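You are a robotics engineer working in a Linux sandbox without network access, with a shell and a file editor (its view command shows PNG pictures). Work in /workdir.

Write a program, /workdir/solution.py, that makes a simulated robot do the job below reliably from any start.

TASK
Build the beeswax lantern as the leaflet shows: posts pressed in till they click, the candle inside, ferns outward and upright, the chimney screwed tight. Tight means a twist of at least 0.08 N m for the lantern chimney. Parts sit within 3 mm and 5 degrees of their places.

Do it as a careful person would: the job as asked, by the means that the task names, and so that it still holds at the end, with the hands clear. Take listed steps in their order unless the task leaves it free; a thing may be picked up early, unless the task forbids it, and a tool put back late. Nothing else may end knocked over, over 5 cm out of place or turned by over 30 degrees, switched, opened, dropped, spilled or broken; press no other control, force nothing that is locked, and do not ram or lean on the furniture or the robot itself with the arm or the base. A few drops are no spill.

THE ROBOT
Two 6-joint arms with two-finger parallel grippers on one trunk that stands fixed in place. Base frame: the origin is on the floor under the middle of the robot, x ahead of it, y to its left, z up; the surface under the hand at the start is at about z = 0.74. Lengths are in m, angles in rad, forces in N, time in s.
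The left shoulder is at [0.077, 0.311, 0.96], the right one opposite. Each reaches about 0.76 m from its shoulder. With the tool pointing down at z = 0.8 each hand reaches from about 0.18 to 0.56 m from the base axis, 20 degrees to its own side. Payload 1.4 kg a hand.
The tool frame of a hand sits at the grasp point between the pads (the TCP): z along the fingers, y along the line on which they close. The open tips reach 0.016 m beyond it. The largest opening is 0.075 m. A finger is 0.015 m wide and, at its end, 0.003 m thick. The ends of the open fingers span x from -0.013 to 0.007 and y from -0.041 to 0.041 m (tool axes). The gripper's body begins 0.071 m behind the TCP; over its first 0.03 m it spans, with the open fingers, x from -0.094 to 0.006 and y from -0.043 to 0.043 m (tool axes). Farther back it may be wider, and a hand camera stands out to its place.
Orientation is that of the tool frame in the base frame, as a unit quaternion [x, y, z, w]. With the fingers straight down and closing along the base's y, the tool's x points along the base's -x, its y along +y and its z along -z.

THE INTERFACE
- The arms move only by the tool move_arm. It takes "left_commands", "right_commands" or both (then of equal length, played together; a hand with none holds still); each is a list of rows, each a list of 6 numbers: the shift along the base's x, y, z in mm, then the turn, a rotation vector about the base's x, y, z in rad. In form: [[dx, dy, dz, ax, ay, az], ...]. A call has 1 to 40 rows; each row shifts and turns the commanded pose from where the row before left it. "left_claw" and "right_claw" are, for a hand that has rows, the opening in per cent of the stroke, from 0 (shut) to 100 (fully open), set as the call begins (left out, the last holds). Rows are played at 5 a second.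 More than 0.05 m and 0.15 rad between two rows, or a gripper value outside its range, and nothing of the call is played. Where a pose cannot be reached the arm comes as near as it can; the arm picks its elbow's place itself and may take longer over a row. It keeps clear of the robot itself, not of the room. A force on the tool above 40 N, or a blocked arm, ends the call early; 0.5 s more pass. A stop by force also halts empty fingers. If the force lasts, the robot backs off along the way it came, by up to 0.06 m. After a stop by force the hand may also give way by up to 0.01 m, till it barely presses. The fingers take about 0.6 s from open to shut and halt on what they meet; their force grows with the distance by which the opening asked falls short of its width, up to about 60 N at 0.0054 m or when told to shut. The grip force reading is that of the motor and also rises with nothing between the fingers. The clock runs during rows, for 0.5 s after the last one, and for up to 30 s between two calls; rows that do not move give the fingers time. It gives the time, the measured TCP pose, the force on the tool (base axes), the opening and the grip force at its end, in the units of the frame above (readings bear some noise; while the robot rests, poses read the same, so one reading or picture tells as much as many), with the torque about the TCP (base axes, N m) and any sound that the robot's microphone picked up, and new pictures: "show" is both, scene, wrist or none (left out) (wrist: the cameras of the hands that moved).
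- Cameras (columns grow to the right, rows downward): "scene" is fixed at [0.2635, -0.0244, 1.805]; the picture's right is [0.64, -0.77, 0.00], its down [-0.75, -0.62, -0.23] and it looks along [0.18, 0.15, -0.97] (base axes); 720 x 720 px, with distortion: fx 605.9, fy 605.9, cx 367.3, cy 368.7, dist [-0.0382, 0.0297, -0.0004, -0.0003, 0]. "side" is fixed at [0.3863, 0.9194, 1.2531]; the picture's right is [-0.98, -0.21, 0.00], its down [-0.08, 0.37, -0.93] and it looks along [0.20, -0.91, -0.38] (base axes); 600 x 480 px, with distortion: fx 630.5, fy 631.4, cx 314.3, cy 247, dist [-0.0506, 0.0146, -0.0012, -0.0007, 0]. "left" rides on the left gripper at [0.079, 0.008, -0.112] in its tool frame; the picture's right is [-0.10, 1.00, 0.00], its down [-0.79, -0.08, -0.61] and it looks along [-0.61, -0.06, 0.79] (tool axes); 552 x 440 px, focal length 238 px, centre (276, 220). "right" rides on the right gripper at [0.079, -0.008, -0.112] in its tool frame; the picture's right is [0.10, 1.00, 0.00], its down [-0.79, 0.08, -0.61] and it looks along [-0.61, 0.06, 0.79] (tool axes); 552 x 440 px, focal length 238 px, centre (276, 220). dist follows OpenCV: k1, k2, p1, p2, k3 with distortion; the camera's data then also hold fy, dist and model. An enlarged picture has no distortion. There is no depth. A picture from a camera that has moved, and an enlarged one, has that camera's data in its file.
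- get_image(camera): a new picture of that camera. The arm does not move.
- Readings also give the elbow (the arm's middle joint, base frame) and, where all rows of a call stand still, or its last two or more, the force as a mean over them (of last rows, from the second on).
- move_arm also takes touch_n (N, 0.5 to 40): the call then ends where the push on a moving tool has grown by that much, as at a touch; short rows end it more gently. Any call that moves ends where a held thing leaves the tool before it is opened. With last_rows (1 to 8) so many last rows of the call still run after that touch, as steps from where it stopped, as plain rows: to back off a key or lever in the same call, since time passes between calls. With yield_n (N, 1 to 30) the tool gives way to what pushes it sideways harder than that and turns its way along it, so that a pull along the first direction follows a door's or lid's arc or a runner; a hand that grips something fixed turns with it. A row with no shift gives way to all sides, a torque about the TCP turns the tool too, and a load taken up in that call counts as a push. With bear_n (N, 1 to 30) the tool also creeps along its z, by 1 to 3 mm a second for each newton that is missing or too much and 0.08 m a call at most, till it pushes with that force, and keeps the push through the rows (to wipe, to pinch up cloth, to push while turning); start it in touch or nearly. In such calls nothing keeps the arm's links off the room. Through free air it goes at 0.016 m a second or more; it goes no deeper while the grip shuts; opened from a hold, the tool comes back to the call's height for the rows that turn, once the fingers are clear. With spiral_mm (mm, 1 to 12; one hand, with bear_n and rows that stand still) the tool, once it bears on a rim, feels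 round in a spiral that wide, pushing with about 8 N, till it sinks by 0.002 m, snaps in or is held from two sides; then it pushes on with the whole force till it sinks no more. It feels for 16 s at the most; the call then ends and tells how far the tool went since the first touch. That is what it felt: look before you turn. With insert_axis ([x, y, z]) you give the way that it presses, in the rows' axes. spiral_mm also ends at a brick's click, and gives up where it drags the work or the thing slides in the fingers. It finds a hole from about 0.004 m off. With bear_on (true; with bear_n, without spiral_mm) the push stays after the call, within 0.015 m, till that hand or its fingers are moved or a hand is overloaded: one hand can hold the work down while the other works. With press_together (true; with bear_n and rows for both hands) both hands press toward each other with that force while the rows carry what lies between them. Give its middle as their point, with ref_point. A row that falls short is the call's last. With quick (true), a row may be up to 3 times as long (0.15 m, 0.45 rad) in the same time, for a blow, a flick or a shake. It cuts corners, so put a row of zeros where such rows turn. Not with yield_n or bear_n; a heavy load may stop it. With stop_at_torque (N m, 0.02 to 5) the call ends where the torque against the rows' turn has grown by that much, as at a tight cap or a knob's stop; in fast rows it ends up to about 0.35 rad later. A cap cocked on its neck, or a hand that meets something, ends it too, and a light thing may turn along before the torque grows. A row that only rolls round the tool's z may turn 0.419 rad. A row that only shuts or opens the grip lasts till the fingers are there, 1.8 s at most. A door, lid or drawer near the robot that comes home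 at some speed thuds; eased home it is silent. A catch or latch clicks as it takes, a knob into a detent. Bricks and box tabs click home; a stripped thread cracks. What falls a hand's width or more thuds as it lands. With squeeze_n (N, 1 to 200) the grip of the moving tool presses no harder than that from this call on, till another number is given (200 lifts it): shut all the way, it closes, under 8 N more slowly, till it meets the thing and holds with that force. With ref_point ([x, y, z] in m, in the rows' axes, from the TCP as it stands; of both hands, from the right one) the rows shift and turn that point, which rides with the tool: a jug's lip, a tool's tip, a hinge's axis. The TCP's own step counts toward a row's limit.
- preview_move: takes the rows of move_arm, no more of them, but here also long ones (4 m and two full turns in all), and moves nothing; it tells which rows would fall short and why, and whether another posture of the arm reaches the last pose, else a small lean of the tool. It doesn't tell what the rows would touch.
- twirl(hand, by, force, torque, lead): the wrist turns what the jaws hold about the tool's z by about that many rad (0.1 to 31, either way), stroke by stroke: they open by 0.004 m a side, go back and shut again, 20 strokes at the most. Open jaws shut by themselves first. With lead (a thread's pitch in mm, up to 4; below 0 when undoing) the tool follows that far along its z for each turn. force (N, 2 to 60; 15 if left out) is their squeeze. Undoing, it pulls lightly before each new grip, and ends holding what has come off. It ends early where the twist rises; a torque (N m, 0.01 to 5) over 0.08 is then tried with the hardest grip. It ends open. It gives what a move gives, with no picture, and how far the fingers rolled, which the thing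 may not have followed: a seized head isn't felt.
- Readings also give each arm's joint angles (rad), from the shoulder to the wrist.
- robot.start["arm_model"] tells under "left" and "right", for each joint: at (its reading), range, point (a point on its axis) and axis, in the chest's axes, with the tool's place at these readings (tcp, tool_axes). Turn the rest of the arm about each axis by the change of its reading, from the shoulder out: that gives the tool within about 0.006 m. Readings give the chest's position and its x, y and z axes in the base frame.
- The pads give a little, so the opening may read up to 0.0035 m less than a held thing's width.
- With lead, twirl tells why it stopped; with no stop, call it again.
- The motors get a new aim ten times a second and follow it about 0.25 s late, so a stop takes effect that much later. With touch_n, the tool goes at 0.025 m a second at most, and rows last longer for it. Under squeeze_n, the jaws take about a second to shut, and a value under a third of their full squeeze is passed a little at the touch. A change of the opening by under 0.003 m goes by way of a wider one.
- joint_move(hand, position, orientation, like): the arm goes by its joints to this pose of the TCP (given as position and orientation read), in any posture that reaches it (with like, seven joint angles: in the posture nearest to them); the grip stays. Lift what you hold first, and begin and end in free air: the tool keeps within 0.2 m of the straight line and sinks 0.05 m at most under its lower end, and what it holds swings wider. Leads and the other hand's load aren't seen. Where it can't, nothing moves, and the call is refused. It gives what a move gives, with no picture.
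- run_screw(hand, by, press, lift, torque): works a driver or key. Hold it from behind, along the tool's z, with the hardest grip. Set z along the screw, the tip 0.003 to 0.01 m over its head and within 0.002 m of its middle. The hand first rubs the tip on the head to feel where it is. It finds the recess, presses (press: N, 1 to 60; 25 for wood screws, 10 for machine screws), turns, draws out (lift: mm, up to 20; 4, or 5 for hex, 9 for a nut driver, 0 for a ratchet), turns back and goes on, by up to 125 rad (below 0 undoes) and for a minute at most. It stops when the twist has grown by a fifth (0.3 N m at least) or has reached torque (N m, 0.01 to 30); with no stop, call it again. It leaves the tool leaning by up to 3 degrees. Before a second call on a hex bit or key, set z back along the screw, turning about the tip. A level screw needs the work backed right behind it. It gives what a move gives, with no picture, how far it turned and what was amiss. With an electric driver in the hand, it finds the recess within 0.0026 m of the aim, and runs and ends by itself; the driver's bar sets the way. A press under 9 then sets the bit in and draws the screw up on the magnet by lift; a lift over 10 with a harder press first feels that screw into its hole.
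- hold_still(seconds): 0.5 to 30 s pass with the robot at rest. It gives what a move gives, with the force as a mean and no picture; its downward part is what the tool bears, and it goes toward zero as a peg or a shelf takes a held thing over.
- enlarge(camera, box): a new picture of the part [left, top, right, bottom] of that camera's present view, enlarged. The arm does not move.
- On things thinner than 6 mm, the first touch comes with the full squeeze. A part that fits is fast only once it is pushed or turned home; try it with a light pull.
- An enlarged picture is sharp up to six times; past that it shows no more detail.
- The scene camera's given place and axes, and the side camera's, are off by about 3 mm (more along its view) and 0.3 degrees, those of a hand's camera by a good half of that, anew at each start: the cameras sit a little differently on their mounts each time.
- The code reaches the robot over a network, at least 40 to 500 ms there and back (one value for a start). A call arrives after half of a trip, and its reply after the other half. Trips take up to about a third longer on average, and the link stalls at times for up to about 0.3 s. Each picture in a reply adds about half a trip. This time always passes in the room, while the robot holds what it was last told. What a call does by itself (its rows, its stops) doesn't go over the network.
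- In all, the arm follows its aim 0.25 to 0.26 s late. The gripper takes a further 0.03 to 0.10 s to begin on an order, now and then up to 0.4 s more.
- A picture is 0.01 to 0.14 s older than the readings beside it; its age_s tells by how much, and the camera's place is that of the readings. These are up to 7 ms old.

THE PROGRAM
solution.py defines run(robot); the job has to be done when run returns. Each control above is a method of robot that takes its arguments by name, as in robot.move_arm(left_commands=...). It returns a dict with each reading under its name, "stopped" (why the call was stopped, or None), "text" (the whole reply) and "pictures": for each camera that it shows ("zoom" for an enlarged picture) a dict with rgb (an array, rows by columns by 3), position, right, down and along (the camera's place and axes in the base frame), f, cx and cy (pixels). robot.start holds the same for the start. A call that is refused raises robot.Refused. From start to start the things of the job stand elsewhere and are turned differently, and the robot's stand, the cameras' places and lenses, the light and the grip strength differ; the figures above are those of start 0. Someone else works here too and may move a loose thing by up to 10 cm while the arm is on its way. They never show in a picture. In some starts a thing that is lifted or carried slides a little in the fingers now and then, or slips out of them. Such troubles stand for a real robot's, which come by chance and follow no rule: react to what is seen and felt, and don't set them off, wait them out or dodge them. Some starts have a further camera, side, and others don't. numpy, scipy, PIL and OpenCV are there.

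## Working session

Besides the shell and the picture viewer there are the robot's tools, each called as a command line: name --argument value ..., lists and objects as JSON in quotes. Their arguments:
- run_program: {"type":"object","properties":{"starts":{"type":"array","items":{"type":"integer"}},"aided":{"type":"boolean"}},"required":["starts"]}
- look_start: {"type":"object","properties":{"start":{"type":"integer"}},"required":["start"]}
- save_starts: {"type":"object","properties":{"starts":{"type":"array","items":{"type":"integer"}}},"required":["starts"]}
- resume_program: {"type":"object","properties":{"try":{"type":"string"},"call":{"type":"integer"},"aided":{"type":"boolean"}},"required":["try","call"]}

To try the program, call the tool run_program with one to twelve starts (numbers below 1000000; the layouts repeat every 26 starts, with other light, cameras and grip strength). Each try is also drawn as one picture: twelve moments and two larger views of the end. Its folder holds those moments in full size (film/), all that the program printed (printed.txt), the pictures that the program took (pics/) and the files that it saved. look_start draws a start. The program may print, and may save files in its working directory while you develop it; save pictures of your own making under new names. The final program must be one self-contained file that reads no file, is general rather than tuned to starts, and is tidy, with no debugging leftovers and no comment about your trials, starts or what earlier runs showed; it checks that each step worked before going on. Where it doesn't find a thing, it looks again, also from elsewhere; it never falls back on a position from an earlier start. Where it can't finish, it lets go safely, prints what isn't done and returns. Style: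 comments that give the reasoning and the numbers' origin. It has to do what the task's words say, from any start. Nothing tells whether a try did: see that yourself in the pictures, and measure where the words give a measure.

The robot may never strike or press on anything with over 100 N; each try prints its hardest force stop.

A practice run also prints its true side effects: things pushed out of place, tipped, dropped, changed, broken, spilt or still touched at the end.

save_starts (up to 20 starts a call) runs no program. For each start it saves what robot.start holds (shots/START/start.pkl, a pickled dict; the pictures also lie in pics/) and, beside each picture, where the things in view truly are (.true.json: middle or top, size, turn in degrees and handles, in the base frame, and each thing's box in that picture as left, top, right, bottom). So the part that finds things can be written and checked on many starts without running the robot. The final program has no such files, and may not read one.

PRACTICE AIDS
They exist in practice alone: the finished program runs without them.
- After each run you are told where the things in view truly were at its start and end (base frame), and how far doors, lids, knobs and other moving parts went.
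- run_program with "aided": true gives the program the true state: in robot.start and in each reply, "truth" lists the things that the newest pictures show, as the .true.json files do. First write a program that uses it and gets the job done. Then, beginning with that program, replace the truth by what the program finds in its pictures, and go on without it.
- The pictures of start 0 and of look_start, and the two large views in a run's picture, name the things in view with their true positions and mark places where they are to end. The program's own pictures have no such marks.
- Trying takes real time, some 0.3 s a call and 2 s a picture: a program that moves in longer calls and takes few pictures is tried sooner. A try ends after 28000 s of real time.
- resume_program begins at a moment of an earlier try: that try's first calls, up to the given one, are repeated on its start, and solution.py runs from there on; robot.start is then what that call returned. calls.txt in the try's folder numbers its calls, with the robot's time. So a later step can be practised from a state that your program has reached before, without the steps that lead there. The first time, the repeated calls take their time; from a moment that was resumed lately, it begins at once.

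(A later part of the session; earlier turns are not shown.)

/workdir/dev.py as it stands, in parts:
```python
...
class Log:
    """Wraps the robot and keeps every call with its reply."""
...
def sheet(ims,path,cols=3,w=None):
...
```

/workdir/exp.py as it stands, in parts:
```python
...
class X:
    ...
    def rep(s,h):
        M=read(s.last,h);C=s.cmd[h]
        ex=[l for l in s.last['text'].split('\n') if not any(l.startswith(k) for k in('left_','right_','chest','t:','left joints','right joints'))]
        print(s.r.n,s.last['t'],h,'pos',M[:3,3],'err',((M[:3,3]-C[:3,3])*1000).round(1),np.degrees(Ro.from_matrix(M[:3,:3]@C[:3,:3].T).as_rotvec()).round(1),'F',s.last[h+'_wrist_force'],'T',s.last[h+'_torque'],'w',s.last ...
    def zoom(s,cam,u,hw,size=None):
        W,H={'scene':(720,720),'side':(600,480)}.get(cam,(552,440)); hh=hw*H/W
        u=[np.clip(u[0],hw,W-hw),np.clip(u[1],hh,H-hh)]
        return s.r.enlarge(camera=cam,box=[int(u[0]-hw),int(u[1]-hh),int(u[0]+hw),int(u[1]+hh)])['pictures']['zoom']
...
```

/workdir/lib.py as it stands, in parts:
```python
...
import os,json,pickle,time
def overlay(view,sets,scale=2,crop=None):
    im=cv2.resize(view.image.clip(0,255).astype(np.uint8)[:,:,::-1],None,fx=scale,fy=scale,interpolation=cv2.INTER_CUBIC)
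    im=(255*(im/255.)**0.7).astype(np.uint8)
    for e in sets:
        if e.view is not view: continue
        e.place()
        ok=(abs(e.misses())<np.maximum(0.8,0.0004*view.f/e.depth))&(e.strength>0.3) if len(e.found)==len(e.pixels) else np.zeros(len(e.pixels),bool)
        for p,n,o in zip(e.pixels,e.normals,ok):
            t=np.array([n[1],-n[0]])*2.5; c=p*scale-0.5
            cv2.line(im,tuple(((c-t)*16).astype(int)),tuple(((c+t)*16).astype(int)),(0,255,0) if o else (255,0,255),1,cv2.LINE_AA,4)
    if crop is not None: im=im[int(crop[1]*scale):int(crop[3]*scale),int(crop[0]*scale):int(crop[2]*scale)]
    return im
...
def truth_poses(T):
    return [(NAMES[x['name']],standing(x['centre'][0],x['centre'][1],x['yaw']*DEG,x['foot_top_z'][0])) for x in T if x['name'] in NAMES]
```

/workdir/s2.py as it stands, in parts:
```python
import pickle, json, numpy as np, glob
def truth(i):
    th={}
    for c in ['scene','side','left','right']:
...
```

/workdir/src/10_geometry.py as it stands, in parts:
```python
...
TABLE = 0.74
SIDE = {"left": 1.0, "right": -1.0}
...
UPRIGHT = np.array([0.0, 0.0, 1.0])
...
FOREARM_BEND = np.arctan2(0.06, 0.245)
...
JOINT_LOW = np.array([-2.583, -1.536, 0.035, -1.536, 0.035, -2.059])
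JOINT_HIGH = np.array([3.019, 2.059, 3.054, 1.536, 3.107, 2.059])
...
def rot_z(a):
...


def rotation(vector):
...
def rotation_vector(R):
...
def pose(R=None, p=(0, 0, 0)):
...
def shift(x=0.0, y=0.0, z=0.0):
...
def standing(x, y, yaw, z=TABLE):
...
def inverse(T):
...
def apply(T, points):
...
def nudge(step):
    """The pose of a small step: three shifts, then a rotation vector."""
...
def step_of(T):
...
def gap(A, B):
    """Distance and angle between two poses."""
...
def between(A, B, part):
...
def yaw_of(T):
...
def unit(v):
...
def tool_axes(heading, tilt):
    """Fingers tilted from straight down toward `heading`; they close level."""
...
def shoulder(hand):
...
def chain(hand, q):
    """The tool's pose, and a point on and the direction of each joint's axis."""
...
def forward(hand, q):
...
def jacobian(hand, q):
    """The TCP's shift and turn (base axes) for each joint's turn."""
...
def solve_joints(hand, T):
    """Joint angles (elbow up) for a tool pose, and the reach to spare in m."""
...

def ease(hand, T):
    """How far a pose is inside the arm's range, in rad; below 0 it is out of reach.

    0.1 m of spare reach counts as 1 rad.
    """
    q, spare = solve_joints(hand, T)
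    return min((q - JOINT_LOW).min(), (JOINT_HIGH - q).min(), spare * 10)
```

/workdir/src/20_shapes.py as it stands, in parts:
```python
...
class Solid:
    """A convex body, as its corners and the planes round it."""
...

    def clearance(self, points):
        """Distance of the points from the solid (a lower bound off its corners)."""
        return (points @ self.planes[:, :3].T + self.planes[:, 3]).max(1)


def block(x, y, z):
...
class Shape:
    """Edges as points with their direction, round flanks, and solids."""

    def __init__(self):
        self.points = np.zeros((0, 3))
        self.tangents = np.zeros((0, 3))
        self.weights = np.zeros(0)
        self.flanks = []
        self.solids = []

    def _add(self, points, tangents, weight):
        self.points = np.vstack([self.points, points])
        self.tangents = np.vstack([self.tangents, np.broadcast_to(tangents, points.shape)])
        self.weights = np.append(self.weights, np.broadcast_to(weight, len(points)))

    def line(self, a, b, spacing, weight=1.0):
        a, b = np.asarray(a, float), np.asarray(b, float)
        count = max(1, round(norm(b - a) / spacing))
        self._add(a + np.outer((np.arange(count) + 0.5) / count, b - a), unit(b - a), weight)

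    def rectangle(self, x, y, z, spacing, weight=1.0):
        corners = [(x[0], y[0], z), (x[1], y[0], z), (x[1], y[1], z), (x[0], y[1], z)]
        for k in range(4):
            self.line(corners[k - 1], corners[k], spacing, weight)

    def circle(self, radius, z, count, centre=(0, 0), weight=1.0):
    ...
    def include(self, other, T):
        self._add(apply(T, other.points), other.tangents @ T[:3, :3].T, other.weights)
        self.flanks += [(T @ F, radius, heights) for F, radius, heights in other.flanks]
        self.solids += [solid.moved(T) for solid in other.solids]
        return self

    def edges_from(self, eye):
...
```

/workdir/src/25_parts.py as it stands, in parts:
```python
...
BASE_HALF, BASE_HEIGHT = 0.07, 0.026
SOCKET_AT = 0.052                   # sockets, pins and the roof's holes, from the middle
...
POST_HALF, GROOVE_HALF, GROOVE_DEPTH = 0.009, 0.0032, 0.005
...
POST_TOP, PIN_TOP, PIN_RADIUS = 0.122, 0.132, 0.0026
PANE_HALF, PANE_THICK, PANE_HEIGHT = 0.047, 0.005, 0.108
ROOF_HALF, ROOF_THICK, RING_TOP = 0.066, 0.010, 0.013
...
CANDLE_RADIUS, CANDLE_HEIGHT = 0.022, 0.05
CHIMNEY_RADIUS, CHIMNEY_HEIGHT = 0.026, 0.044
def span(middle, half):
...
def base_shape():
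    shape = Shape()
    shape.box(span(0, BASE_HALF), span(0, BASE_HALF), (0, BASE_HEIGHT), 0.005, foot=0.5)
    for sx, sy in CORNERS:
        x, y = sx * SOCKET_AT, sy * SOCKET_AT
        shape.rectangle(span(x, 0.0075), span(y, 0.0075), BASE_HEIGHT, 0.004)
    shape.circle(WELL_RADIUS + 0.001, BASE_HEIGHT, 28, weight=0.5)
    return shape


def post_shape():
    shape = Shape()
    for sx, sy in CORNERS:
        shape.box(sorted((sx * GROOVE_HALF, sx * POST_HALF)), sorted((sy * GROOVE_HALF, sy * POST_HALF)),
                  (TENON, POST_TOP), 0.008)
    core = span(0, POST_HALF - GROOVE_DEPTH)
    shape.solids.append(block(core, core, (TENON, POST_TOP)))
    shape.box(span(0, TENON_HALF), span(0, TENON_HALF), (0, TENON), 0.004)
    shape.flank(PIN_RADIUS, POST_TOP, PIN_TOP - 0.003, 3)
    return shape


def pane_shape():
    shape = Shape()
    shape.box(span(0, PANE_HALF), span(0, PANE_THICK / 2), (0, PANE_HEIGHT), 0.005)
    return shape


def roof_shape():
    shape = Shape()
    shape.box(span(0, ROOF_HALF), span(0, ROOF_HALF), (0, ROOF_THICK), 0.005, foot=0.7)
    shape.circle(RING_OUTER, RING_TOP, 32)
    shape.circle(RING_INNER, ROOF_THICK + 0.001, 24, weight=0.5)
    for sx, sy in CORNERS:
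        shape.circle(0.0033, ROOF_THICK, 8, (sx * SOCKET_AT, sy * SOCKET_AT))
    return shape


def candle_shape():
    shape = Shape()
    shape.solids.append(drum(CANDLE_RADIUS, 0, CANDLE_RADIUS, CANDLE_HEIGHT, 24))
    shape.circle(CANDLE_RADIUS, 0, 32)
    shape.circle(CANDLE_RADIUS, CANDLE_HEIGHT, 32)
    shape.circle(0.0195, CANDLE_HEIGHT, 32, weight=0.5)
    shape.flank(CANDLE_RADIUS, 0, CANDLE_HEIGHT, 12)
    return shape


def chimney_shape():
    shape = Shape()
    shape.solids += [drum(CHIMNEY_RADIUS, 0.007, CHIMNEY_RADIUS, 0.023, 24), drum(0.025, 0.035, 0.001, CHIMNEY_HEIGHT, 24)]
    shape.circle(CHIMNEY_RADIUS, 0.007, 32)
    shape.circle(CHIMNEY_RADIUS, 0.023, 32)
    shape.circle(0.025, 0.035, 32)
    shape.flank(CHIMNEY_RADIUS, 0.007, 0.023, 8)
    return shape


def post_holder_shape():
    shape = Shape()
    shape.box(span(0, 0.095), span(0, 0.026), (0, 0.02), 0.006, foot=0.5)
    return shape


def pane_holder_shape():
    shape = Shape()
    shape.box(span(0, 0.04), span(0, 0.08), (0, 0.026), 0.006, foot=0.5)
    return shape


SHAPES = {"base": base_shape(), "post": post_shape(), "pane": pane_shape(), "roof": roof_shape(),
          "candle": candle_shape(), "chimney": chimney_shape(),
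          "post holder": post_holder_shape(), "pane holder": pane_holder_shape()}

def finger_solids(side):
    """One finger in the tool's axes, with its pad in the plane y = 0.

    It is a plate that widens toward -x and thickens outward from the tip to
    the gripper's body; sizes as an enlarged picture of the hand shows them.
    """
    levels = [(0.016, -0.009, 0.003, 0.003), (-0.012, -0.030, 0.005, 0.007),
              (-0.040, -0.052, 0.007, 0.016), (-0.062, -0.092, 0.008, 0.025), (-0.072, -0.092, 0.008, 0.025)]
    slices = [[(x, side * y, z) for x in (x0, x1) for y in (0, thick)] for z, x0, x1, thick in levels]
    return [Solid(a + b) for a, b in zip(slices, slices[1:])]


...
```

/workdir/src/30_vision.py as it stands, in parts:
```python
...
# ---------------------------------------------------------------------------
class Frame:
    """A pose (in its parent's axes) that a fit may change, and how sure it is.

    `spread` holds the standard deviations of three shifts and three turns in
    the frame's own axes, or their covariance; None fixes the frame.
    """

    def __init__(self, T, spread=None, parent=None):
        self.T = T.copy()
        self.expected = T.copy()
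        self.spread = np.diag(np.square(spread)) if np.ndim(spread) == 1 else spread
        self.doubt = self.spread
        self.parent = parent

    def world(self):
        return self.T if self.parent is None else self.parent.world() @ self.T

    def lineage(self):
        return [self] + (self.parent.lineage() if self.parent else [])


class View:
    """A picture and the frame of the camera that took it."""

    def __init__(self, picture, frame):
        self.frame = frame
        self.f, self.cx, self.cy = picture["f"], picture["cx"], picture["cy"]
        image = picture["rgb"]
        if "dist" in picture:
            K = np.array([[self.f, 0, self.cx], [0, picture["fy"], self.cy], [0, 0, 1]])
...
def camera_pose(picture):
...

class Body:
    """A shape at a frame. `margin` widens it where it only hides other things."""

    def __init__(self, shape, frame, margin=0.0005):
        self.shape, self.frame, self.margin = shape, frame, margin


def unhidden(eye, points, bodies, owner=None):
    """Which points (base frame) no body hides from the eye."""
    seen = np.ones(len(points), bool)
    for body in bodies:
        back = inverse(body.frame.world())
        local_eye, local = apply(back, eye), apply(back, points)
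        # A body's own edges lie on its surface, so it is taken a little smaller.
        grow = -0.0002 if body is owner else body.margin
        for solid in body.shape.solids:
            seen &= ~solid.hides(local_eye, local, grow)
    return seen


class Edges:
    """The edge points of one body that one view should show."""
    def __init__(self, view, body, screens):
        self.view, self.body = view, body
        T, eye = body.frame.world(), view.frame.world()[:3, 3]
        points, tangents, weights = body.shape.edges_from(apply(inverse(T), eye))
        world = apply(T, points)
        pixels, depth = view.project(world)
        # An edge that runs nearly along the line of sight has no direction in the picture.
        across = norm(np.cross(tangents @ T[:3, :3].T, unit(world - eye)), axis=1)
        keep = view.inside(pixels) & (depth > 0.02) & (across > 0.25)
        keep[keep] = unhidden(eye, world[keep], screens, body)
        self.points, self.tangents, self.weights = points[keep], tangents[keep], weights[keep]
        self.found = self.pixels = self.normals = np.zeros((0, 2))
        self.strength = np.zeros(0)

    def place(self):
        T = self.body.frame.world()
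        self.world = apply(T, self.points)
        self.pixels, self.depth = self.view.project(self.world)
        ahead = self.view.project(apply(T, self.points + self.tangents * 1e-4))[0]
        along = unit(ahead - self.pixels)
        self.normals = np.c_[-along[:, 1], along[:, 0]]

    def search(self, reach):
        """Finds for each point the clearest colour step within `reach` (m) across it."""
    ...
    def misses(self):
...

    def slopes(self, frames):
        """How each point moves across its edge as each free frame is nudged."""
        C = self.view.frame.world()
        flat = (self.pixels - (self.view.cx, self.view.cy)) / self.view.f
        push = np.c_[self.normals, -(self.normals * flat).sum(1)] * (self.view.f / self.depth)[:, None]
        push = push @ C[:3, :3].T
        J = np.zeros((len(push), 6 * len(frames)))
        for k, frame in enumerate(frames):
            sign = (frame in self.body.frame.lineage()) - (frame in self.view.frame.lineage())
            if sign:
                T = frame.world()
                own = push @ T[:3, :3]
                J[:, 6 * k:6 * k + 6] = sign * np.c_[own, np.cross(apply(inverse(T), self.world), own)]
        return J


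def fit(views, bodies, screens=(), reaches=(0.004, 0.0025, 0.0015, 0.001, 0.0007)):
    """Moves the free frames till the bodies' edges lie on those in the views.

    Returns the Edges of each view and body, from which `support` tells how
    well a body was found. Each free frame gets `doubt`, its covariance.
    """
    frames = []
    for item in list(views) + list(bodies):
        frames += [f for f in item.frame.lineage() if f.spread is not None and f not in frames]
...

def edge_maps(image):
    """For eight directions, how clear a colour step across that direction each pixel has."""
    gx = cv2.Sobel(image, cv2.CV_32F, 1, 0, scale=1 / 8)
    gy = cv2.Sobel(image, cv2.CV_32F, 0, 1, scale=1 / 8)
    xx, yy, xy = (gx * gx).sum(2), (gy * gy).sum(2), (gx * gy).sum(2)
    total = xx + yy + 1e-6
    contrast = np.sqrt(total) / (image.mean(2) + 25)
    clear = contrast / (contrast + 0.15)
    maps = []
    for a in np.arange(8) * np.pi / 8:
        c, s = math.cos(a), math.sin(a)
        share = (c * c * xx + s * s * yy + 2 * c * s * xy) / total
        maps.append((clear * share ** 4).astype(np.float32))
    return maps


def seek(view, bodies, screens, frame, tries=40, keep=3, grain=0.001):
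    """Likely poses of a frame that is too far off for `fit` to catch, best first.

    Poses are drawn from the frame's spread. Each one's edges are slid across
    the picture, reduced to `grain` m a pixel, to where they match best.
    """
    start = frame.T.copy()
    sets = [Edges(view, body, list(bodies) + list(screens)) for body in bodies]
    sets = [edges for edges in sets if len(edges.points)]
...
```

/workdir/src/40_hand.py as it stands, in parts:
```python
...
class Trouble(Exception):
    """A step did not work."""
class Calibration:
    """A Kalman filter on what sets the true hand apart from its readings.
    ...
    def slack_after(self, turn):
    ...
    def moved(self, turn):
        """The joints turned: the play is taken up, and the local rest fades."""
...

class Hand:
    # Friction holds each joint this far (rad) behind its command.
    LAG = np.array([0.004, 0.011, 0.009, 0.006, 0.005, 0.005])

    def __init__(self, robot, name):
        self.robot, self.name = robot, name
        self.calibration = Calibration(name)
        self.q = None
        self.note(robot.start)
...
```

View /workdir/v/a.png

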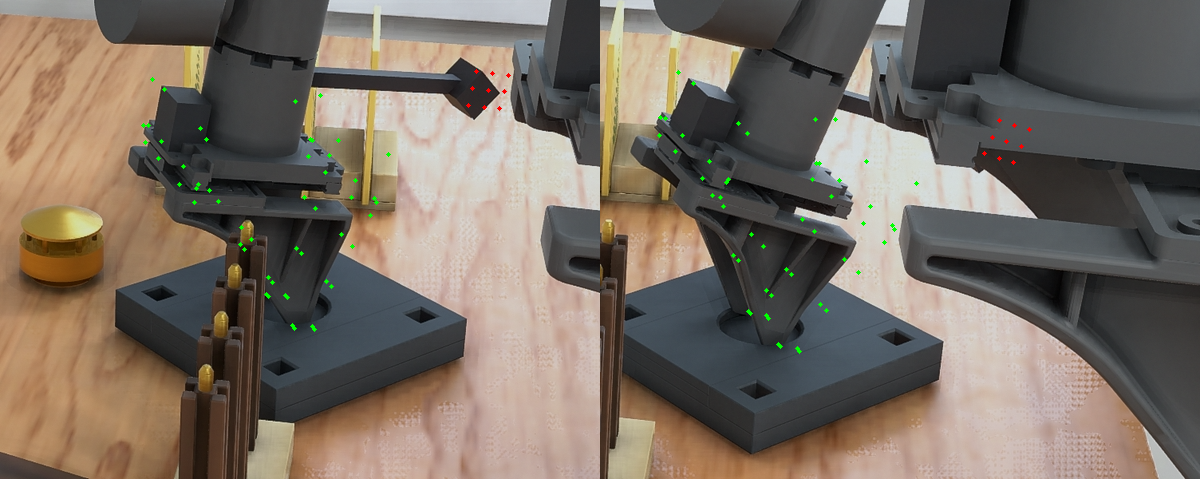

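```bash
cd /workdir && mkdir -p old && cp -r src old/src_v1 && python3 - <<'E'
s=open('src/20_shapes.py').read()
s=s.replace('''
    def clearance(self, points):
        """Distance of the points from the solid (a lower bound off its corners)."""
        return (points @ self.planes[:, :3].T + self.planes[:, 3]).max(1)
''','')
s=s.replace('''    """Edges as points with their direction, round flanks, and solids."""
''','''    """Edges as points with their direction, round flanks, solids, and bounds to keep clear of."""
''')
s=s.replace('''        self.solids = []

''','''        self.solids = []
        self.bounds = []

    def bound(self, x, y, z, T=np.eye(4)):
        ends = np.array([x, y, z], float)
        self.bounds.append((T @ shift(*ends.mean(1)), abs(ends[:, 1] - ends[:, 0]) / 2))
        return self

    def skin(self, spacing=0.012):
        """Points spread over the surfaces of the bounds."""
        points = []
        for T, half in self.bounds:
            grid = np.array(list(itertools.product(*[np.linspace(-h, h, math.ceil(2 * h / spacing) + 1) for h in half])))
            points.append(apply(T, grid[(abs(grid) >= half - 1e-9).any(1)]))
        return np.vstack(points)

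''')
s=s.replace('''        self.solids += [solid.moved(T) for solid in other.solids]
''','''        self.solids += [solid.moved(T) for solid in other.solids]
        self.bounds += [(T @ B, half) for B, half in other.bounds]
''')
open('src/20_shapes.py','w').write(s)

s=open('src/25_parts.py').read()
def rep(a,b):
    global s
    assert a in s,a
    s=s.replace(a,b)
rep('''28, weight=0.5)
    return shape''','''28, weight=0.5)
    return shape.bound(span(0, BASE_HALF), span(0, BASE_HALF), (0, BASE_HEIGHT))''')
rep('''PIN_TOP - 0.003, 3)
    return shape''','''PIN_TOP - 0.003, 3)
    shape.bound(span(0, PIN_RADIUS), span(0, PIN_RADIUS), (POST_TOP, PIN_TOP))
    return shape.bound(span(0, POST_HALF), span(0, POST_HALF), (0, POST_TOP))''')
rep('''(0, PANE_HEIGHT), 0.005)
    return shape''','''(0, PANE_HEIGHT), 0.005)
    return shape.bound(span(0, PANE_HALF), span(0, PANE_THICK / 2), (0, PANE_HEIGHT))''')
rep('''sy * SOCKET_AT))
    return shape''','''sy * SOCKET_AT))
    return shape.bound(span(0, ROOF_HALF), span(0, ROOF_HALF), (0, RING_TOP))''')
rep('''CANDLE_HEIGHT, 12)
    return shape''','''CANDLE_HEIGHT, 12)
    return shape.bound(span(0, CANDLE_RADIUS), span(0, CANDLE_RADIUS), (0, CANDLE_HEIGHT))''')
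rep('''0.007, 0.023, 8)
    return shape''','''0.007, 0.023, 8)
    return shape.bound(span(0, CHIMNEY_RADIUS), span(0, CHIMNEY_RADIUS), (0, CHIMNEY_HEIGHT))''')
rep('''(0, 0.02), 0.006, foot=0.5)
    return shape''','''(0, 0.02), 0.006, foot=0.5)
    return shape.bound(span(0, 0.095), span(0, 0.026), (0, 0.02))''')
rep('''(0, 0.026), 0.006, foot=0.5)
    return shape''','''(0, 0.026), 0.006, foot=0.5)
    return shape.bound(span(0, 0.04), span(0, 0.08), (0, 0.026))''')
i=s.index('def finger_solids')
s=s[:i]+'''# A finger is a plate that widens toward the tool's -x and thickens outward
# from its tip to the gripper's body: z, its two edges in x, and its thickness,
# as an enlarged picture of the hand shows them.
FINGER_LEVELS = np.array([(-0.072, -0.092, 0.008, 0.025), (-0.062, -0.092, 0.008, 0.025),
                          (-0.040, -0.052, 0.007, 0.016), (-0.012, -0.030, 0.005, 0.007),
                          (0.016, -0.009, 0.003, 0.003)])
FINGER_TIP = 0.016
FULL_OPENING = 0.075


def finger_solids(side):
    slices = [[(x, side * y, z) for x in (x0, x1) for y in (0, thick)] for z, x0, x1, thick in FINGER_LEVELS]
    return [Solid(a + b) for a, b in zip(slices, slices[1:])]


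def finger_skin():
    points = []
    for z in np.linspace(-0.066, FINGER_TIP, 11):
        x0, x1, thick = (np.interp(z, FINGER_LEVELS[:, 0], column) for column in FINGER_LEVELS.T[1:])
        points += [(x, y, z) for x in np.linspace(x0, x1, math.ceil((x1 - x0) / 0.012) + 1) for y in (0, thick)]
    return np.array(points)


def palm_shape():
    """The gripper's body, the wrist behind it and the camera on its rod."""
    shape = Shape()
    for x, y, z in [((-0.094, 0.008), (-0.047, 0.047), (-0.098, -0.071)),
                    ((-0.092, -0.014), (-0.031, 0.031), (-0.2, -0.098)),
                    ((-0.014, 0.07), (-0.01, 0.01), (-0.14, -0.12)),
                    ((0.07, 0.102), (-0.02, 0.02), (-0.135, -0.103))]:
        shape.bound(x, y, z)
    shape.solids = [block(*(B[:3, 3, None] + np.outer(half, (-1, 1)))) for B, half in shape.bounds[:2]]
    return shape


FINGERS = {side: finger_solids(side) for side in (1, -1)}
FINGER_SKIN = finger_skin()
PALM = palm_shape()
PALM_SKIN = PALM.skin(0.016)


def gripper_shape(opening):
    shape = Shape().include(PALM, np.eye(4))
    shape.solids += [s.moved(shift(y=side * opening / 2)) for side in FINGERS for s in FINGERS[side]]
    shape.bound((-0.094, 0.008), span(0, opening / 2 + 0.025), (-0.071, -0.03))
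    return shape.bound((-0.045, 0.008), span(0, opening / 2 + 0.012), (-0.03, FINGER_TIP))


def gripper_skin(opening):
    finger = FINGER_SKIN + (0, opening / 2, 0)
    return np.vstack([PALM_SKIN, finger, finger * (1, -1, 1)])


'''
open('src/25_parts.py','w').write(s)

s=open('src/30_vision.py').read()
i=s.index('class Frame'); j=s.index('class View')
s=s[:i]+'''class Frame:
    """A pose in its parent's axes, or in the base frame if it has none."""

    def __init__(self, T, parent=None):
        self.T, self.parent = T.copy(), parent

    def world(self):
        return self.T if self.parent is None else self.parent.world() @ self.T

    def lineage(self):
        return [self] + (self.parent.lineage() if self.parent else [])

    def attach(self, parent):
        """From now on it rides with `parent`."""
        self.T = self.world() if parent is None else inverse(parent.world()) @ self.world()
        self.parent = parent


class Body(Frame):
    """A frame with a shape. `margin` widens it where it hides other things."""
    margin = 0.0005

    def __init__(self, kind, T, parent=None, shape=None):
        super().__init__(T, parent)
        self.kind, self.shape = kind, shape or SHAPES[kind]


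'''+s[j:]
i=s.index('class Body:'); j=s.index('def unhidden')
s=s[:i]+s[j:]
s=s.replace("T, eye = body.frame.world(), view","T, eye = body.world(), view").replace("inverse(body.frame.world())","inverse(body.world())").replace("self.body.frame.world()","self.body.world()").replace("self.body.frame.lineage()","self.body.lineage()")
i=s.index('def fit(views'); j=s.index('def edge_maps'); k=s.index('def seek(')
s=s[:i]+s[j:k]+'''class Fit:
    """Moves frames till the bodies' edges lie on those in the views.

    `free` tells for each frame that may move how sure its present pose is:
    the standard deviations of three shifts and three turns in its own axes,
    or their covariance. `screens` are further bodies that may hide edges.
    """

    def __init__(self, views, bodies, screens, free):
        self.views, self.bodies = list(views), list(bodies)
        self.screens = self.bodies + [s for s in screens if s not in self.bodies]
        self.frames = list(free)
        self.spreads = [np.diag(np.square(s)) if np.ndim(s) == 1 else s for s in free.values()]
        self.expected = [f.T for f in self.frames]
        self.prior = block_diag(*[np.linalg.inv(s) for s in self.spreads])
        self.information = self.prior
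        self.sets = []

    def visible(self, views, bodies):
        sets = [Edges(view, body, self.screens) for view in views for body in bodies]
        return [edges for edges in sets if len(edges.points)]

    def refine(self, reaches=(0.004, 0.0025, 0.0015, 0.001, 0.0007)):
        """Gauss-Newton steps, with the edges sought within an ever shorter reach (m)."""
        for stage, reach in enumerate(reaches):
            if stage % 2 == 0:
                self.sets = self.visible(self.views, self.bodies)
            for edges in self.sets:
                edges.search(reach)
            for _ in range(3):
                H, g = self.prior, -self.prior @ np.concatenate([self.change(f) for f in self.frames])
                for edges in self.sets:
                    edges.place()
                    miss = edges.misses()
                    # Cauchy weights drop the points that caught a foreign edge.
                    weight = edges.weights * edges.strength / (1 + (miss / (0.35 * edges.window)) ** 2)
                    # Errors along one edge go together, so a point counts as if 1 px off.
                    weight = weight / np.maximum(1.0, 0.3 * edges.window) ** 2
                    J = edges.slopes(self.frames)
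                    H = H + J.T @ (J * weight[:, None])
                    g = g + J.T @ (miss * weight)
                self.information = H
                for frame, step in zip(self.frames, np.linalg.solve(H, g).reshape(-1, 6)):
                    frame.T = frame.T @ nudge(step)
        for edges in self.sets:
            edges.place()
        return self

    def change(self, frame):
        return step_of(inverse(self.expected[self.frames.index(frame)]) @ frame.T)

    def doubt(self, frame):
        k = 6 * self.frames.index(frame)
        return np.linalg.inv(self.information)[k:k + 6, k:k + 6]

    def undo(self):
        for frame, T in zip(self.frames, self.expected):
            frame.T = T

    def support(self, bodies=None, views=None):
        """The share of the expected edge points that were found in place, and their number."""
        hits = total = 0.0
        for edges in self.sets:
            if edges.body in (bodies or self.bodies) and edges.view in (views or self.views):
                hits += (edges.weights * edges.strength * edges.close()).sum()
                total += edges.weights.sum()
        return hits / max(total, 1e-9), total

    def seek(self, frame, bodies, tries, grain):
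        """Likely poses of a frame that is too far off for `refine`, best first.

        Poses are drawn from the frame's spread. Each one's edges are slid across
        the first view, reduced to `grain` m a pixel, to where they match best.
        """
        view, start, spread = self.views[0], frame.T, self.spreads[self.frames.index(frame)]
        sets = self.visible([view], bodies)
        if not sets:
            return [start]
        for edges in sets:
            edges.place()
        scale = min(1.0, np.median(np.concatenate([e.depth for e in sets])) / view.f / grain)
        root, prior = np.linalg.cholesky(spread), np.linalg.inv(spread)
        sway = np.concatenate([norm(e.slopes([frame]) @ root, axis=1) for e in sets])
        reach = int(np.clip(2.5 * np.percentile(sway, 80) * scale, 3, 60))
        small = cv2.resize(view.image, None, fx=scale, fy=scale, interpolation=cv2.INTER_AREA)
        pad = 2 * reach + 1
        maps = np.array([cv2.copyMakeBorder(m, pad, pad, pad, pad, cv2.BORDER_CONSTANT, value=float(m.mean()) * 2)
                         for m in edge_maps(small)])
        windows = np.lib.stride_tricks.sliding_window_view(maps, (pad, pad), axis=(1, 2))
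        weights = np.concatenate([e.weights for e in sets]).astype(np.float32)
        home = np.vstack([e.pixels for e in sets]).mean(0)
        chance = np.random.default_rng(0)
        chosen = chance.permutation(len(weights))[:400]
        found = []
        for attempt in range(tries):
            drawn = root @ chance.normal(size=6) * (attempt > 0)
            frame.T = start @ nudge(drawn)
            for edges in sets:
                edges.place()
            pixels, normals = np.vstack([e.pixels for e in sets]), np.vstack([e.normals for e in sets])
            recentre = home - pixels.mean(0)
            corner = np.floor((pixels[chosen] + recentre) * scale).astype(int) + pad - reach
            corner = np.clip(corner, 0, np.array(windows.shape[2:0:-1]) - 1)
            score = np.tensordot(weights[chosen], windows[direction_bins(normals[chosen]), corner[:, 1], corner[:, 0]], 1)
            row, column = np.unravel_index(score.argmax(), score.shape)
            slide = recentre + (np.array([column, row]) - reach) / scale
            # The pose that the spread makes likeliest among those that slide the edges so.
            J = np.vstack([e.slopes([frame]) for e in sets]) * scale * 0.3
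            change = np.linalg.solve(J.T @ J + prior, J.T @ (normals @ slide) * scale * 0.3 - prior @ drawn)
            found.append((score.max(), (pixels.mean(0) + slide) * scale, frame.T @ nudge(change)))
        frame.T = start
        found.sort(key=lambda item: -item[0])
        best = []
        for item in found:
            if len(best) < 3 and item[0] >= 0.8 * found[0][0] and all(norm(item[1] - b[1]) > 2.5 for b in best):
                best.append(item)
        return [item[2] for item in best]

    def locate(self, frame, tries=30, grain=0.001):
        """Seeks a frame, refines from each likely pose and keeps the best outcome."""
        before = [f.T for f in self.frames]
        moving = [b for b in self.bodies if (frame in b.lineage()) != (frame in self.views[0].frame.lineage())]
        outcomes = []
        for guess in self.seek(frame, moving, tries, grain):
            for f, T in zip(self.frames, before):
                f.T = T
            frame.T = guess
            share, count = self.refine().support(moving)
            outcomes.append((share * count, self.sets, self.information, [f.T for f in self.frames]))
        _, self.sets, self.information, poses = max(outcomes, key=lambda outcome: outcome[0])
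        for f, T in zip(self.frames, poses):
            f.T = T
        for edges in self.sets:
            edges.place()
        return self


'''
s=s.replace('''    def slopes(self, frames):''','''    def close(self):
        return abs(self.misses()) < np.maximum(0.8, 0.0004 * self.view.f / self.depth)

    def slopes(self, frames):''')
s=s.replace('''    return maps

''','''    return maps


def direction_bins(normals):
    return np.round(np.arctan2(normals[:, 1], normals[:, 0]) / (np.pi / 8)).astype(int) % 8

''',1)
open('src/30_vision.py','w').write(s)

s=open('src/40_hand.py').read()
i=s.index('class Hand:')
s=s[:i]+'''class Hand(Body):
    """A hand as a body at its true pose, with its readings and its command."""
    margin = 0.002
    # The joints' stiffness (N m/rad: torque over deflection in the readings), how far
    # friction holds each behind its command, and how much that lag scatters (rad).
    STIFFNESS = np.array([80.0, 80.0, 80.0, 10.0, 10.0, 10.0])
    LAG = np.array([0.0035, 0.011, 0.005, 0.004, 0.0045, 0.004])
    JERK = np.array([0.001, 0.002, 0.002, 0.002, 0.0017, 0.002])

    def __init__(self, robot, name):
        super().__init__("hand", np.eye(4), shape=PALM)
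        self.robot, self.name = robot, name
        self.calibration = Calibration(name)
        self.q = None
        self.held = None
        self.note(robot.start)
        self.command = self.read
        # The camera's place on the hand, as its data give it.
        turn = {"left": (-0.4958, -0.5467, 1.6017), "right": (-0.5336, -0.4831, 1.4159)}[name]
        self.camera = Frame(pose(rotation(turn), (0.079, 0.0077 * SIDE[name], -0.1123)), self)

    def note(self, reply):
        self.reply = reply
        self.opening = reply[self.name + "_gripper_width"]
        self.shape = gripper_shape(self.opening)
        self.force = np.array(reply[self.name + "_wrist_force"])
        # The joint angles are the finest reading of the pose; the third of the seven is a dummy.
        self.note_joints(np.delete(reply[self.name + "_joint angles"], 2))

    def note_joints(self, q):
        if self.q is not None:
            self.calibration.moved(q - self.q)
        self.q, self.read = q, forward(self.name, q)
        self.T = self.read @ nudge(self.calibration.error(q, self.calibration.slack))

    def spread(self):
        return self.calibration.spread(self.q)

    def learn(self, fit):
        self.calibration.learn(self.q, step_of(inverse(self.read) @ self.T), fit.doubt(self))

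    def joints_for(self, T):
        """What the joints will read when the hand is truly at T, and the reach to spare."""
        read = T
        for _ in range(2):
            q = solve_joints(self.name, read)[0]
            read = T @ inverse(nudge(self.calibration.error(q, self.calibration.slack_after(q - self.q))))
        return solve_joints(self.name, read)

    def ease(self, T):
        """How far a true pose lies inside the arm's range; see `ease_of`."""
        return ease_of(*self.joints_for(T))

    def view(self, points=None, least=100):
        """A picture from this hand's camera: all of it, or enlarged round the points."""
        if points is None:
            picture = self.robot.get_image(camera=self.name)["pictures"][self.name]
        else:
            local = apply(inverse(self.camera.world()), points)
            pixels = local[:, :2] / np.maximum(local[:, 2:], 0.02) * 238 + (276, 220)
            picture = zoom(self.robot, self.name, pixels, (552, 440), least)
        # The camera's data carry the readings to a further decimal.
        self.note_joints(solve_joints(self.name, camera_pose(picture) @ inverse(self.camera.T))[0])
        return View(picture, self.camera)

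    def play(self, path, claw=None, **options):
        """Plays commanded joint angles, one set a row; False if the call was stopped."""
        poses = [self.command] + [forward(self.name, q) for q in path]
        rows = [self.command]
        for B in poses[1:]:
            distance, angle = gap(rows[-1], B)
            # A row may span 0.05 m and 0.15 rad at the most.
            count, A = max(1, math.ceil(max(distance / 0.045, angle / 0.14))), rows[-1]
            rows += [between(A, B, (k + 1) / count) for k in range(count)]
        for first in range(0, len(rows) - 1, 40):
            part = rows[first:first + 41]
            steps = [[*((B[:3, 3] - A[:3, 3]) * 1000), *rotation_vector(B[:3, :3] @ A[:3, :3].T)]
                     for A, B in zip(part, part[1:])]
            call = {self.name + "_commands": np.round(steps, 6).tolist(), **options}
            if claw is not None:
                call[self.name + "_claw"] = float(np.clip(claw / FULL_OPENING * 100, 0, 100))
            self.note(self.robot.move_arm(**call))
            if self.reply["stopped"] or "out of reach" in self.reply["text"]:
                # After a stop the command lies where the tool got to.
                self.command = self.read
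                return False
            self.command = part[-1]
        return True

    def aim(self):
        return solve_joints(self.name, self.command)[0]

    def wait(self, rows=2, **options):
        return self.play([self.aim()] * rows, **options)

    def follow(self, path, **options):
        """Goes through joint angles, with each joint's command ahead by its friction's lag."""
        path = np.array([self.q] + list(path))
        lead, rows = np.clip(self.aim() - self.q, -self.LAG, self.LAG), []
        for step, q in zip(np.diff(path, axis=0), path[1:]):
            # A joint that hardly moves keeps its lead; one that moves needs all of it.
            lead = np.clip(lead + step * 6, -self.LAG, self.LAG)
            rows.append(q + lead)
        return self.play(rows + rows[-1:], **options)

    def glide(self, T, step=0.006, **options):
        """A straight move to a true pose, by `step` m a row."""
        distance, angle = gap(self.T, T)
        count = max(1, math.ceil(max(distance, angle * 0.2) / step))
        return self.follow([self.joints_for(between(self.T, T, (k + 1) / count))[0] for k in range(count)], **options)

    def steer(self, frame, goal, tolerance, tries=10):
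        """Brings a frame that rides with the hand to within `tolerance` (goal's axes) of a pose.

        Each joint that is moved lands a little at random, so only those are moved
        whose gain is worth more than their scatter.
        """
        scale = block_diag(goal[:3, :3].T, goal[:3, :3].T) / np.array(tolerance)[:, None]
        for attempt in range(tries + 1):
            now = frame.world()
            error = scale @ np.concatenate([goal[:3, 3] - now[:3, 3], rotation_vector(goal[:3, :3] @ now[:3, :3].T)])
            if abs(error).max() < 1 or attempt == tries:
                break
            J = jacobian(self.name, self.q)
            J[:3] += np.cross(J[3:].T, now[:3, 3] - self.read[:3, 3]).T
            J = scale @ J
            scatter = norm(J, axis=0) ** 2 * self.JERK ** 2
            options = []
            for used in itertools.product((0, 1), repeat=6):
                if any(used):
                    A = J * used
                    turn = np.linalg.solve(A.T @ A + np.eye(6) * 400, A.T @ error)
                    options.append((norm(A @ turn - error) ** 2 + scatter @ used, turn))
            turn = min(options, key=lambda option: option[0])[1]
            way, lead = np.sign(turn), self.aim() - self.q
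            # A joint that sticks though it has its usual lead keeps what it has.
            lead = np.where(way == 0, lead * 0.5, way * np.maximum(self.LAG * 0.9, way * lead))
            if not self.play([self.q + turn + lead] * 2):
                return False
        return abs(error).max() < 1

    def yielding(self, q, force, point):
        """The command that presses with `force` at a point (base frame) while the joints stay at q."""
        T = forward(self.name, q)
        return q + jacobian(self.name, q).T @ np.concatenate([force, np.cross(point - T[:3, 3], force)]) / self.STIFFNESS


'''
open('src/40_hand.py','w').write(s)

s=open('src/10_geometry.py').read()
i=s.index('def ease(')
s=s[:i]+'''def ease_of(q, spare):
    """How far joint angles lie inside the arm's range, in rad; below 0 is out of reach.

    0.1 m of spare reach counts as 1 rad.
    """
    return min((q - JOINT_LOW).min(), (JOINT_HIGH - q).min(), spare * 10)


'''
open('src/10_geometry.py','w').write(s)

s=open('src/30_vision.py').read()
s=s.replace('''def unhidden(''','''def zoom(robot, camera, pixels, size, least):
    """An enlarged picture that holds the pixels and is at least `least` px wide."""
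    size = np.array(size, float)
    low, high = np.clip(pixels.min(0), 0, size), np.clip(pixels.max(0), 0, size)
    half = size / 2 * min(1.0, max(((high - low + 12) / size).max(), least / size[0]))
    middle = np.clip((low + high) / 2, half, size - half)
    box = np.concatenate([middle - half, middle + half]).round().astype(int).tolist()
    return robot.enlarge(camera=camera, box=box)["pictures"]["zoom"]


def unhidden(''',1)
open('src/30_vision.py','w').write(s)
E
cat > src/50_paths.py <<'E'
# ---------------------------------------------------------------------------
# Keeping clear of things
# ---------------------------------------------------------------------------
class Obstacles:
    """The bounds of some bodies, and the table."""

    def __init__(self, bodies):
        bounds = [(body.world() @ B, half) for body in bodies for B, half in body.shape.bounds]
        bounds.append((shift(0.5, 0, TABLE - 0.5), (2, 2, 0.5)))
        poses = np.array([T for T, _ in bounds])
        self.middles, self.axes = poses[:, :3, 3], poses[:, :3, :3]
        self.halves = np.array([half for _, half in bounds])

    def distances(self, points, far=0.05):
        """Each point's distance from the nearest bound (below 0 inside), up to `far`."""
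        middle = (points.min(0) + points.max(0)) / 2
        off = abs(np.einsum("sji,sj->si", self.axes, middle - self.middles)) - self.halves
        near = norm(np.maximum(off, 0), axis=1) < norm(points - middle, axis=1).max() + far
        if not near.any():
            return np.full(len(points), far)
        off = abs((points[None] - self.middles[near, None]) @ self.axes[near]) - self.halves[near, None]
        outside = np.sqrt(np.square(np.maximum(off, 0)).sum(2))
        return np.minimum((outside + np.minimum(off.max(2), 0)).min(0), far)

    def clearance(self, T, skin):
        return self.distances(apply(T, skin)).min()


def arm_body(hand):
    """A hand's upper arm, forearm and wrist as a body; the links are about 0.07 m thick."""
    joints = chain(hand.name, hand.q)[1][1:5]
    shape = Shape()
    for a, b in zip(joints, joints[1:]):
        along = unit(b - a)
        across = unit(np.cross(along, (0.3, 1, 0.1)))
        T = pose(np.column_stack([along, across, np.cross(along, across)]), a)
        extent = (-0.04, norm(b - a) + 0.04), span(0, 0.04), span(0, 0.04)
        shape.bound(*extent, T)
        shape.solids.append(block(*extent).moved(T))
    return Body("arm", np.eye(4), shape=shape)


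class Route:
    """Finds joint angles that lead a hand, and what it holds, round the obstacles."""
    WANTED = 0.025          # room for the arm's trailing and for a held thing's sway
    NEEDED = 0.012
    PACE = np.array([1.6, 1.6, 1.6, 1.2, 1.0, 0.8])     # how much each joint's turn moves the hand

    def __init__(self, hand, obstacles, skin):
        self.name, self.obstacles = hand.name, obstacles
        self.skin = apply(inverse(hand.read) @ hand.T, skin)

    def clearance(self, q):
        T, joints, _ = chain(self.name, q)
        links = joints[2] + np.outer((0.3, 0.55, 0.8, 1.0), joints[3] - joints[2])
        return min(self.obstacles.clearance(T, self.skin), self.obstacles.distances(links, 0.1).min() - 0.045)

    def steps(self, corners, pace):
        path = []
        for a, b in zip(corners, corners[1:]):
            count = max(1, math.ceil(abs((b - a) * self.PACE).max() / pace))
            path += [a + (b - a) * (k + 1) / count for k in range(count)]
        return path

    def cost(self, corners, limit):
        """Length plus crowding, and the least clearance."""
        total, least = sum(abs((b - a) * self.PACE).max() for a, b in zip(corners, corners[1:])), 1.0
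        for q in self.steps(corners, 0.06):
            if total > limit:
                break
            room = self.clearance(q)
            least = min(least, room)
            total += max(0.0, 1 - room / self.WANTED) ** 2 * 3
        return total, least

    def raised(self, q, height):
        """The posture with the wrist higher, drawn in where the arm is too short for that."""
        T = forward(self.name, q)
        inward = np.append(unit(shoulder(self.name)[:2] - T[:2, 3]), 0)
        for pull in np.arange(0, 0.3, 0.01):
            higher, spare = solve_joints(self.name, shift(*(UPRIGHT * height + inward * pull)) @ T)
            if spare > 0.005:
                return np.clip(higher, JOINT_LOW + 0.05, JOINT_HIGH - 0.05)
        return q

    def find(self, start, end):
        """The corners of a path, or None. Detours are tried first, then varied at random."""
        needed = min(self.NEEDED, self.clearance(start) - 0.002, self.clearance(end) - 0.002)
        best, cost, least = None, np.inf, -1.0
        for up, down in [(0, 0), (0.05, 0.05), (0.11, 0.11), (0.11, 0), (0, 0.11), (0.17, 0.17)]:
            corners = [start, self.raised(start, up), self.raised(end, down), end]
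            outcome = self.cost(corners, cost)
            if outcome[0] < cost:
                best, (cost, least) = corners, outcome
        chance = np.random.default_rng(0)
        for attempt in range(400):
            if least >= needed:
                return best
            corners = list(best)
            k = 1 + attempt % 2
            varied = corners[k] + chance.normal(size=6) / self.PACE * chance.choice((0.08, 0.2, 0.4))
            corners[k] = np.clip(varied, JOINT_LOW + 0.05, JOINT_HIGH - 0.05)
            corners[k][2] = max(corners[k][2], FOREARM_BEND + 0.2)
            outcome = self.cost(corners, cost)
            if outcome[0] < cost:
                best, (cost, least) = corners, outcome
        return best if least > min(needed, 0.006) else None


E
python3 - <<'E'
import re
s=open('/workdir/lib.py').read()
s=s.replace("def overlay(view,sets,scale=2,crop=None):","def overlay(view,sets,scale=2,crop=None):\n    sets=getattr(sets,'sets',sets)")
open('/workdir/lib.py','w').write(s)
E
python3 -c "
from lib import *
print(len(gripper_skin(0.03)),[ (k,len(s.skin())) for k,s in SHAPES.items()])"
```

```text
660 [('base', 434), ('post', 106), ('pane', 180), ('roof', 332), ('candle', 114), ('chimney', 132), ('post holder', 246), ('pane holder', 324)]
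```

```bash
cd /workdir && cat > src/70_work.py <<'E'
# ---------------------------------------------------------------------------
# Handling things
# ---------------------------------------------------------------------------
RESTING = (0.001, 0.001, 0.0002, 0.002, 0.002, 0.01)    # how well the place of a thing seen before is known
DOWN = -UPRIGHT


def up(T, height):
    return shift(z=height) @ T


def corners_of(body):
    return np.vstack([apply(body.world() @ B, half * np.array(list(itertools.product((-1, 1), repeat=3))))
                      for B, half in body.shape.bounds])


class Bench:
    """The two hands and the things on the table."""

    def __init__(self, robot):
        self.robot = robot
        self.hands = [Hand(robot, name) for name in SIDE]
        self.things = []

    def other(self, hand):
        return self.hands[hand is self.hands[0]]

    def all(self, kind):
        return [thing for thing in self.things if thing.kind == kind]

    def family(self, body):
        """A body with all that rides on it."""
        return [thing for thing in self.things if body in thing.lineage()]

    def screens(self):
        return self.things + self.hands + [arm_body(hand) for hand in self.hands]

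    def obstacles(self, hand, without=()):
        things = [thing for thing in self.things if hand not in thing.lineage() and thing not in without]
        return Obstacles(things + [self.other(hand), arm_body(self.other(hand))])

    def park(self, hand):
        """Off to its side, where the arm hides nothing from the scene camera."""
        s = SIDE[hand.name]
        self.travel(hand, pose(tool_axes(s * 65 * DEG, 10 * DEG), (0.17, s * 0.52, 1.02)))

    def travel(self, hand, T, claw=None):
        """Through free air to a true pose."""
        skin = gripper_skin(max(hand.opening, claw or 0))
        if hand.held:
            skin = np.vstack([skin, apply(hand.held.T, hand.held.shape.skin())])
        route = Route(hand, self.obstacles(hand), skin)
        corners = route.find(hand.q, hand.joints_for(T)[0])
        if corners is None:
            raise Trouble("no free way for the %s hand" % hand.name)
        # The arm trails its command by a quarter second, so it goes slowly where it is near things.
        path, last = [], hand.q
        for q in route.steps(corners, 0.012):
            if abs((q - last) * Route.PACE).max() > np.interp(route.clearance(last), (0.015, 0.05), (0.03, 0.1)):
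                path.append(q)
                last = q
        if not hand.follow(path + corners[-1:], claw=claw):
            raise Trouble("the %s hand was stopped on its way: %s" % (hand.name, hand.reply["stopped"]))

    def look(self, hand, body, region=None, wide=True):
        """Measures how the hand stands to a body, and corrects both."""
        views = [hand.view()] if wide else []
        views.append(hand.view(corners_of(body) if region is None else region))
        root = body.lineage()[-1]
        fit = Fit(views, self.family(root), self.screens(), {hand: hand.spread(), root: RESTING}).locate(hand)
        return fit
E
cat > aid.py <<'E'
"""Development only: world from the truth, logging, drawing of fits."""
import sys; sys.path.insert(0,'/workdir')
from lib import *
import lib
def world_from_truth(bench,T):
    d=dict(truth_poses(T)); th=bench.things
    for n in ('base','post holder','pane holder','roof','candle','chimney'):
        if n in d: th.append(Body(n,d[n]))
    for k in range(4):
        th.append(Body('post',shift((k-1.5)*0.048,0,0.008),bench.all('post holder')[0]))
        th.append(Body('pane',shift(0,(k-1.5)*0.04,0.006),bench.all('pane holder')[0]))
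def extra(r): return [l for l in r['text'].split('\n') if not any(l.startswith(k) for k in('left_','right_','chest','t:','left joints','right joints'))]
def rep(h,tag=''):
    print(h.robot.n,tag,'true',(h.T[:3,3]*1000).round(1),'lag',((h.q-h.aim())*1000).round(),'F',h.force,'w',h.opening,h.reply[h.name+'_grip_force'],extra(h.reply) or '',flush=True)
COUNT=[0]
def draw(fit,tag,scale=2):
    COUNT[0]+=1
    sheet([overlay(v,fit,scale) for v in fit.views],'fit%03d_%s.jpg'%(COUNT[0],tag),2)
    print('  fit',COUNT[0],tag,np.round(fit.support(),2),[(getattr(f,'kind','f'),(fit.change(f)*1000).round(1).tolist()) for f in fit.frames],flush=True)
def off(a,b):
    return (step_of(inverse(b)@a)*1000).round(1)
E
cat > solution.py <<'E'
import sys; sys.path.insert(0,'/workdir')
from aid import *
import s2
sys.stdout=open('out.txt','w')
def look(b,h,body,**k):
    f=b.look(h,body,**k); draw(f,body.kind); h.learn(f)
def run(robot):
    r=Log(robot); b=Bench(r); L,R=b.hands
    os.chdir('/workdir'); T=s2.truth(0); os.chdir(os.path.dirname(sys.stdout.name) or CWD)
    world_from_truth(b,T); base=b.all('base')[0]
    h=R; b.park(L)
    G=pose(tool_axes(35*DEG,12*DEG),apply(base.T,[0,0,0.026+0.010]))
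    b.travel(h,up(G,0.06),claw=0.02); look(b,h,base)
    G=pose(tool_axes(35*DEG,12*DEG),apply(base.T,[0,0,0.026+0.010]))
    h.glide(up(G,0.012)); h.steer(h,up(G,0.012),[.001]*3+[.03]*3); rep(h,'over')
    h.glide(up(G,-0.003),step=0.004); rep(h,'in')
    h.wait(4,claw=0.05); rep(h,'spread')
    base.attach(h); goal=standing(0.31,-0.03,45*DEG); H0=h.T; H1=goal@inverse(base.T); H1[2,3]=H0[2,3]
    d=unit(H1[:3,3]-H0[:3,3]); n=int(gap(H0,H1)[0]/0.006)
    path=[h.yielding(h.joints_for(between(H0,H1,k/n))[0],d*7*min(1,(k+1)/4)+DOWN*3,between(H0,H1,k/n)[:3,3]) for k in range(n+1)]
    h.play(path+path[-1:]); rep(h,'dragged'); print(off(h.T,H1))
    h.play([h.q]*3); rep(h,'relaxed'); h.wait(3,claw=0.02); rep(h,'let go')
    base.attach(None); base.T=standing(*base.T[:2,3],yaw_of(base.T))
    h.glide(up(h.T,0.07))
    views=[h.view(),h.view(corners_of(base))]
    f=Fit(views,[base],b.screens(),{base:(.01,.01,.0002,.002,.002,.1),h:h.spread()}).locate(base); draw(f,'base'); h.learn(f); print(base.T)
    b.park(R)
    h=L; post=b.all('post')[3]; holder=post.parent
    def grasp(): 
        P=post.world(); return pose(tool_axes(yaw_of(P)+np.pi/2,13*DEG),apply(P,(0,0,POST_TOP-0.014)))
    b.travel(h,up(grasp(),0.06),claw=0.03); look(b,h,holder)
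    h.glide(up(grasp(),0.035)); h.steer(h,up(grasp(),0.035),[.001]*3+[.02]*3); look(b,h,post)
    h.view(apply(post.world(),[(0,0,POST_TOP)]))
    h.glide(grasp()); print(h.steer(h,grasp(),[.0008]*3+[.015]*3),off(h.T,grasp())); rep(h,'at post')
    h.wait(4,claw=0); rep(h,'shut'); post.attach(h); h.held=post
    h.glide(up(h.T,0.03)); rep(h,'lifted')
    def seat(k): 
        sx,sy=CORNERS[k]; return base.T@pose(rot_z(np.pi*1.0),(sx*SOCKET_AT,sy*SOCKET_AT,BASE_HEIGHT-TENON))
    S=seat(3); print('seat',S[:3,3],yaw_of(S@inverse(post.T)@POINT4)/DEG)
    b.travel(h,up(S,0.04)@inverse(post.T)); rep(h,'above')
    # second camera: close-ups of the foot
    P=post.world()
    b.travel(R,pose(tool_axes(45*DEG,45*DEG),P[:3,3]+np.array([-0.035,-0.075,0.02])),claw=0.075)
    R.view(); R.view(apply(P,[(0,0,0.005)]),least=140); R.view(apply(S,[(0,0,TENON)]),least=140)
    v=[h.view(),h.view(corners_of(post))]
    f=Fit(v,[post],b.screens(),{post:(.002,.002,.002,.02,.02,.02)}).locate(post); draw(f,'held')
    f=Fit(v,[base],b.screens(),{h:h.spread()}).locate(h); draw(f,'base'); h.learn(f)
    for z in (0.02,0.0155):
        h.glide(up(S,z)@inverse(post.T)); print(h.steer(post,up(S,z),[.0005,.0005,.0015,.012,.012,.02]),off(post.world(),S))
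        v=[h.view(),h.view(apply(S,[(0,0,0.015)]),least=140)]
        f=Fit(v,[post,base],b.screens(),{h:h.spread(),post:(.001,.001,.001,.01,.01,.01)}).refine((.002,.0015,.001,.0007)); draw(f,'both'); h.learn(f)
        print(h.steer(post,up(S,z),[.0005,.0005,.0015,.012,.012,.02]),off(post.world(),S))
    R.view(apply(S,[(0,0,TENON)]),least=140)
    h.glide(up(S,0.004)@inverse(post.T),step=0.002); rep(h,'entered'); print(off(post.world(),S))
    R.view(apply(S,[(0,0,TENON)]),least=140)
    q=h.joints_for(S@inverse(post.T))[0]
    for F in (2,5,10,15,20,25,30):
        h.play([h.yielding(q,DOWN*F,S[:3,3])]*3); rep(h,'press %d'%F); print(off(post.world(),S))
    R.view(apply(S,[(0,0,TENON)]),least=140)
    h.play([h.q]*3); rep(h,'relax')
    h.play([h.yielding(q,UPRIGHT*4,S[:3,3])]*3); rep(h,'pull'); print(off(post.world(),S))
    h.play([h.q]*3); h.wait(3,claw=0.035); h.glide(up(h.T,0.05)); R.view()
CWD=os.getcwd(); POINT4=pose(POINT_DOWN)
E
```

```text
(no output)
```

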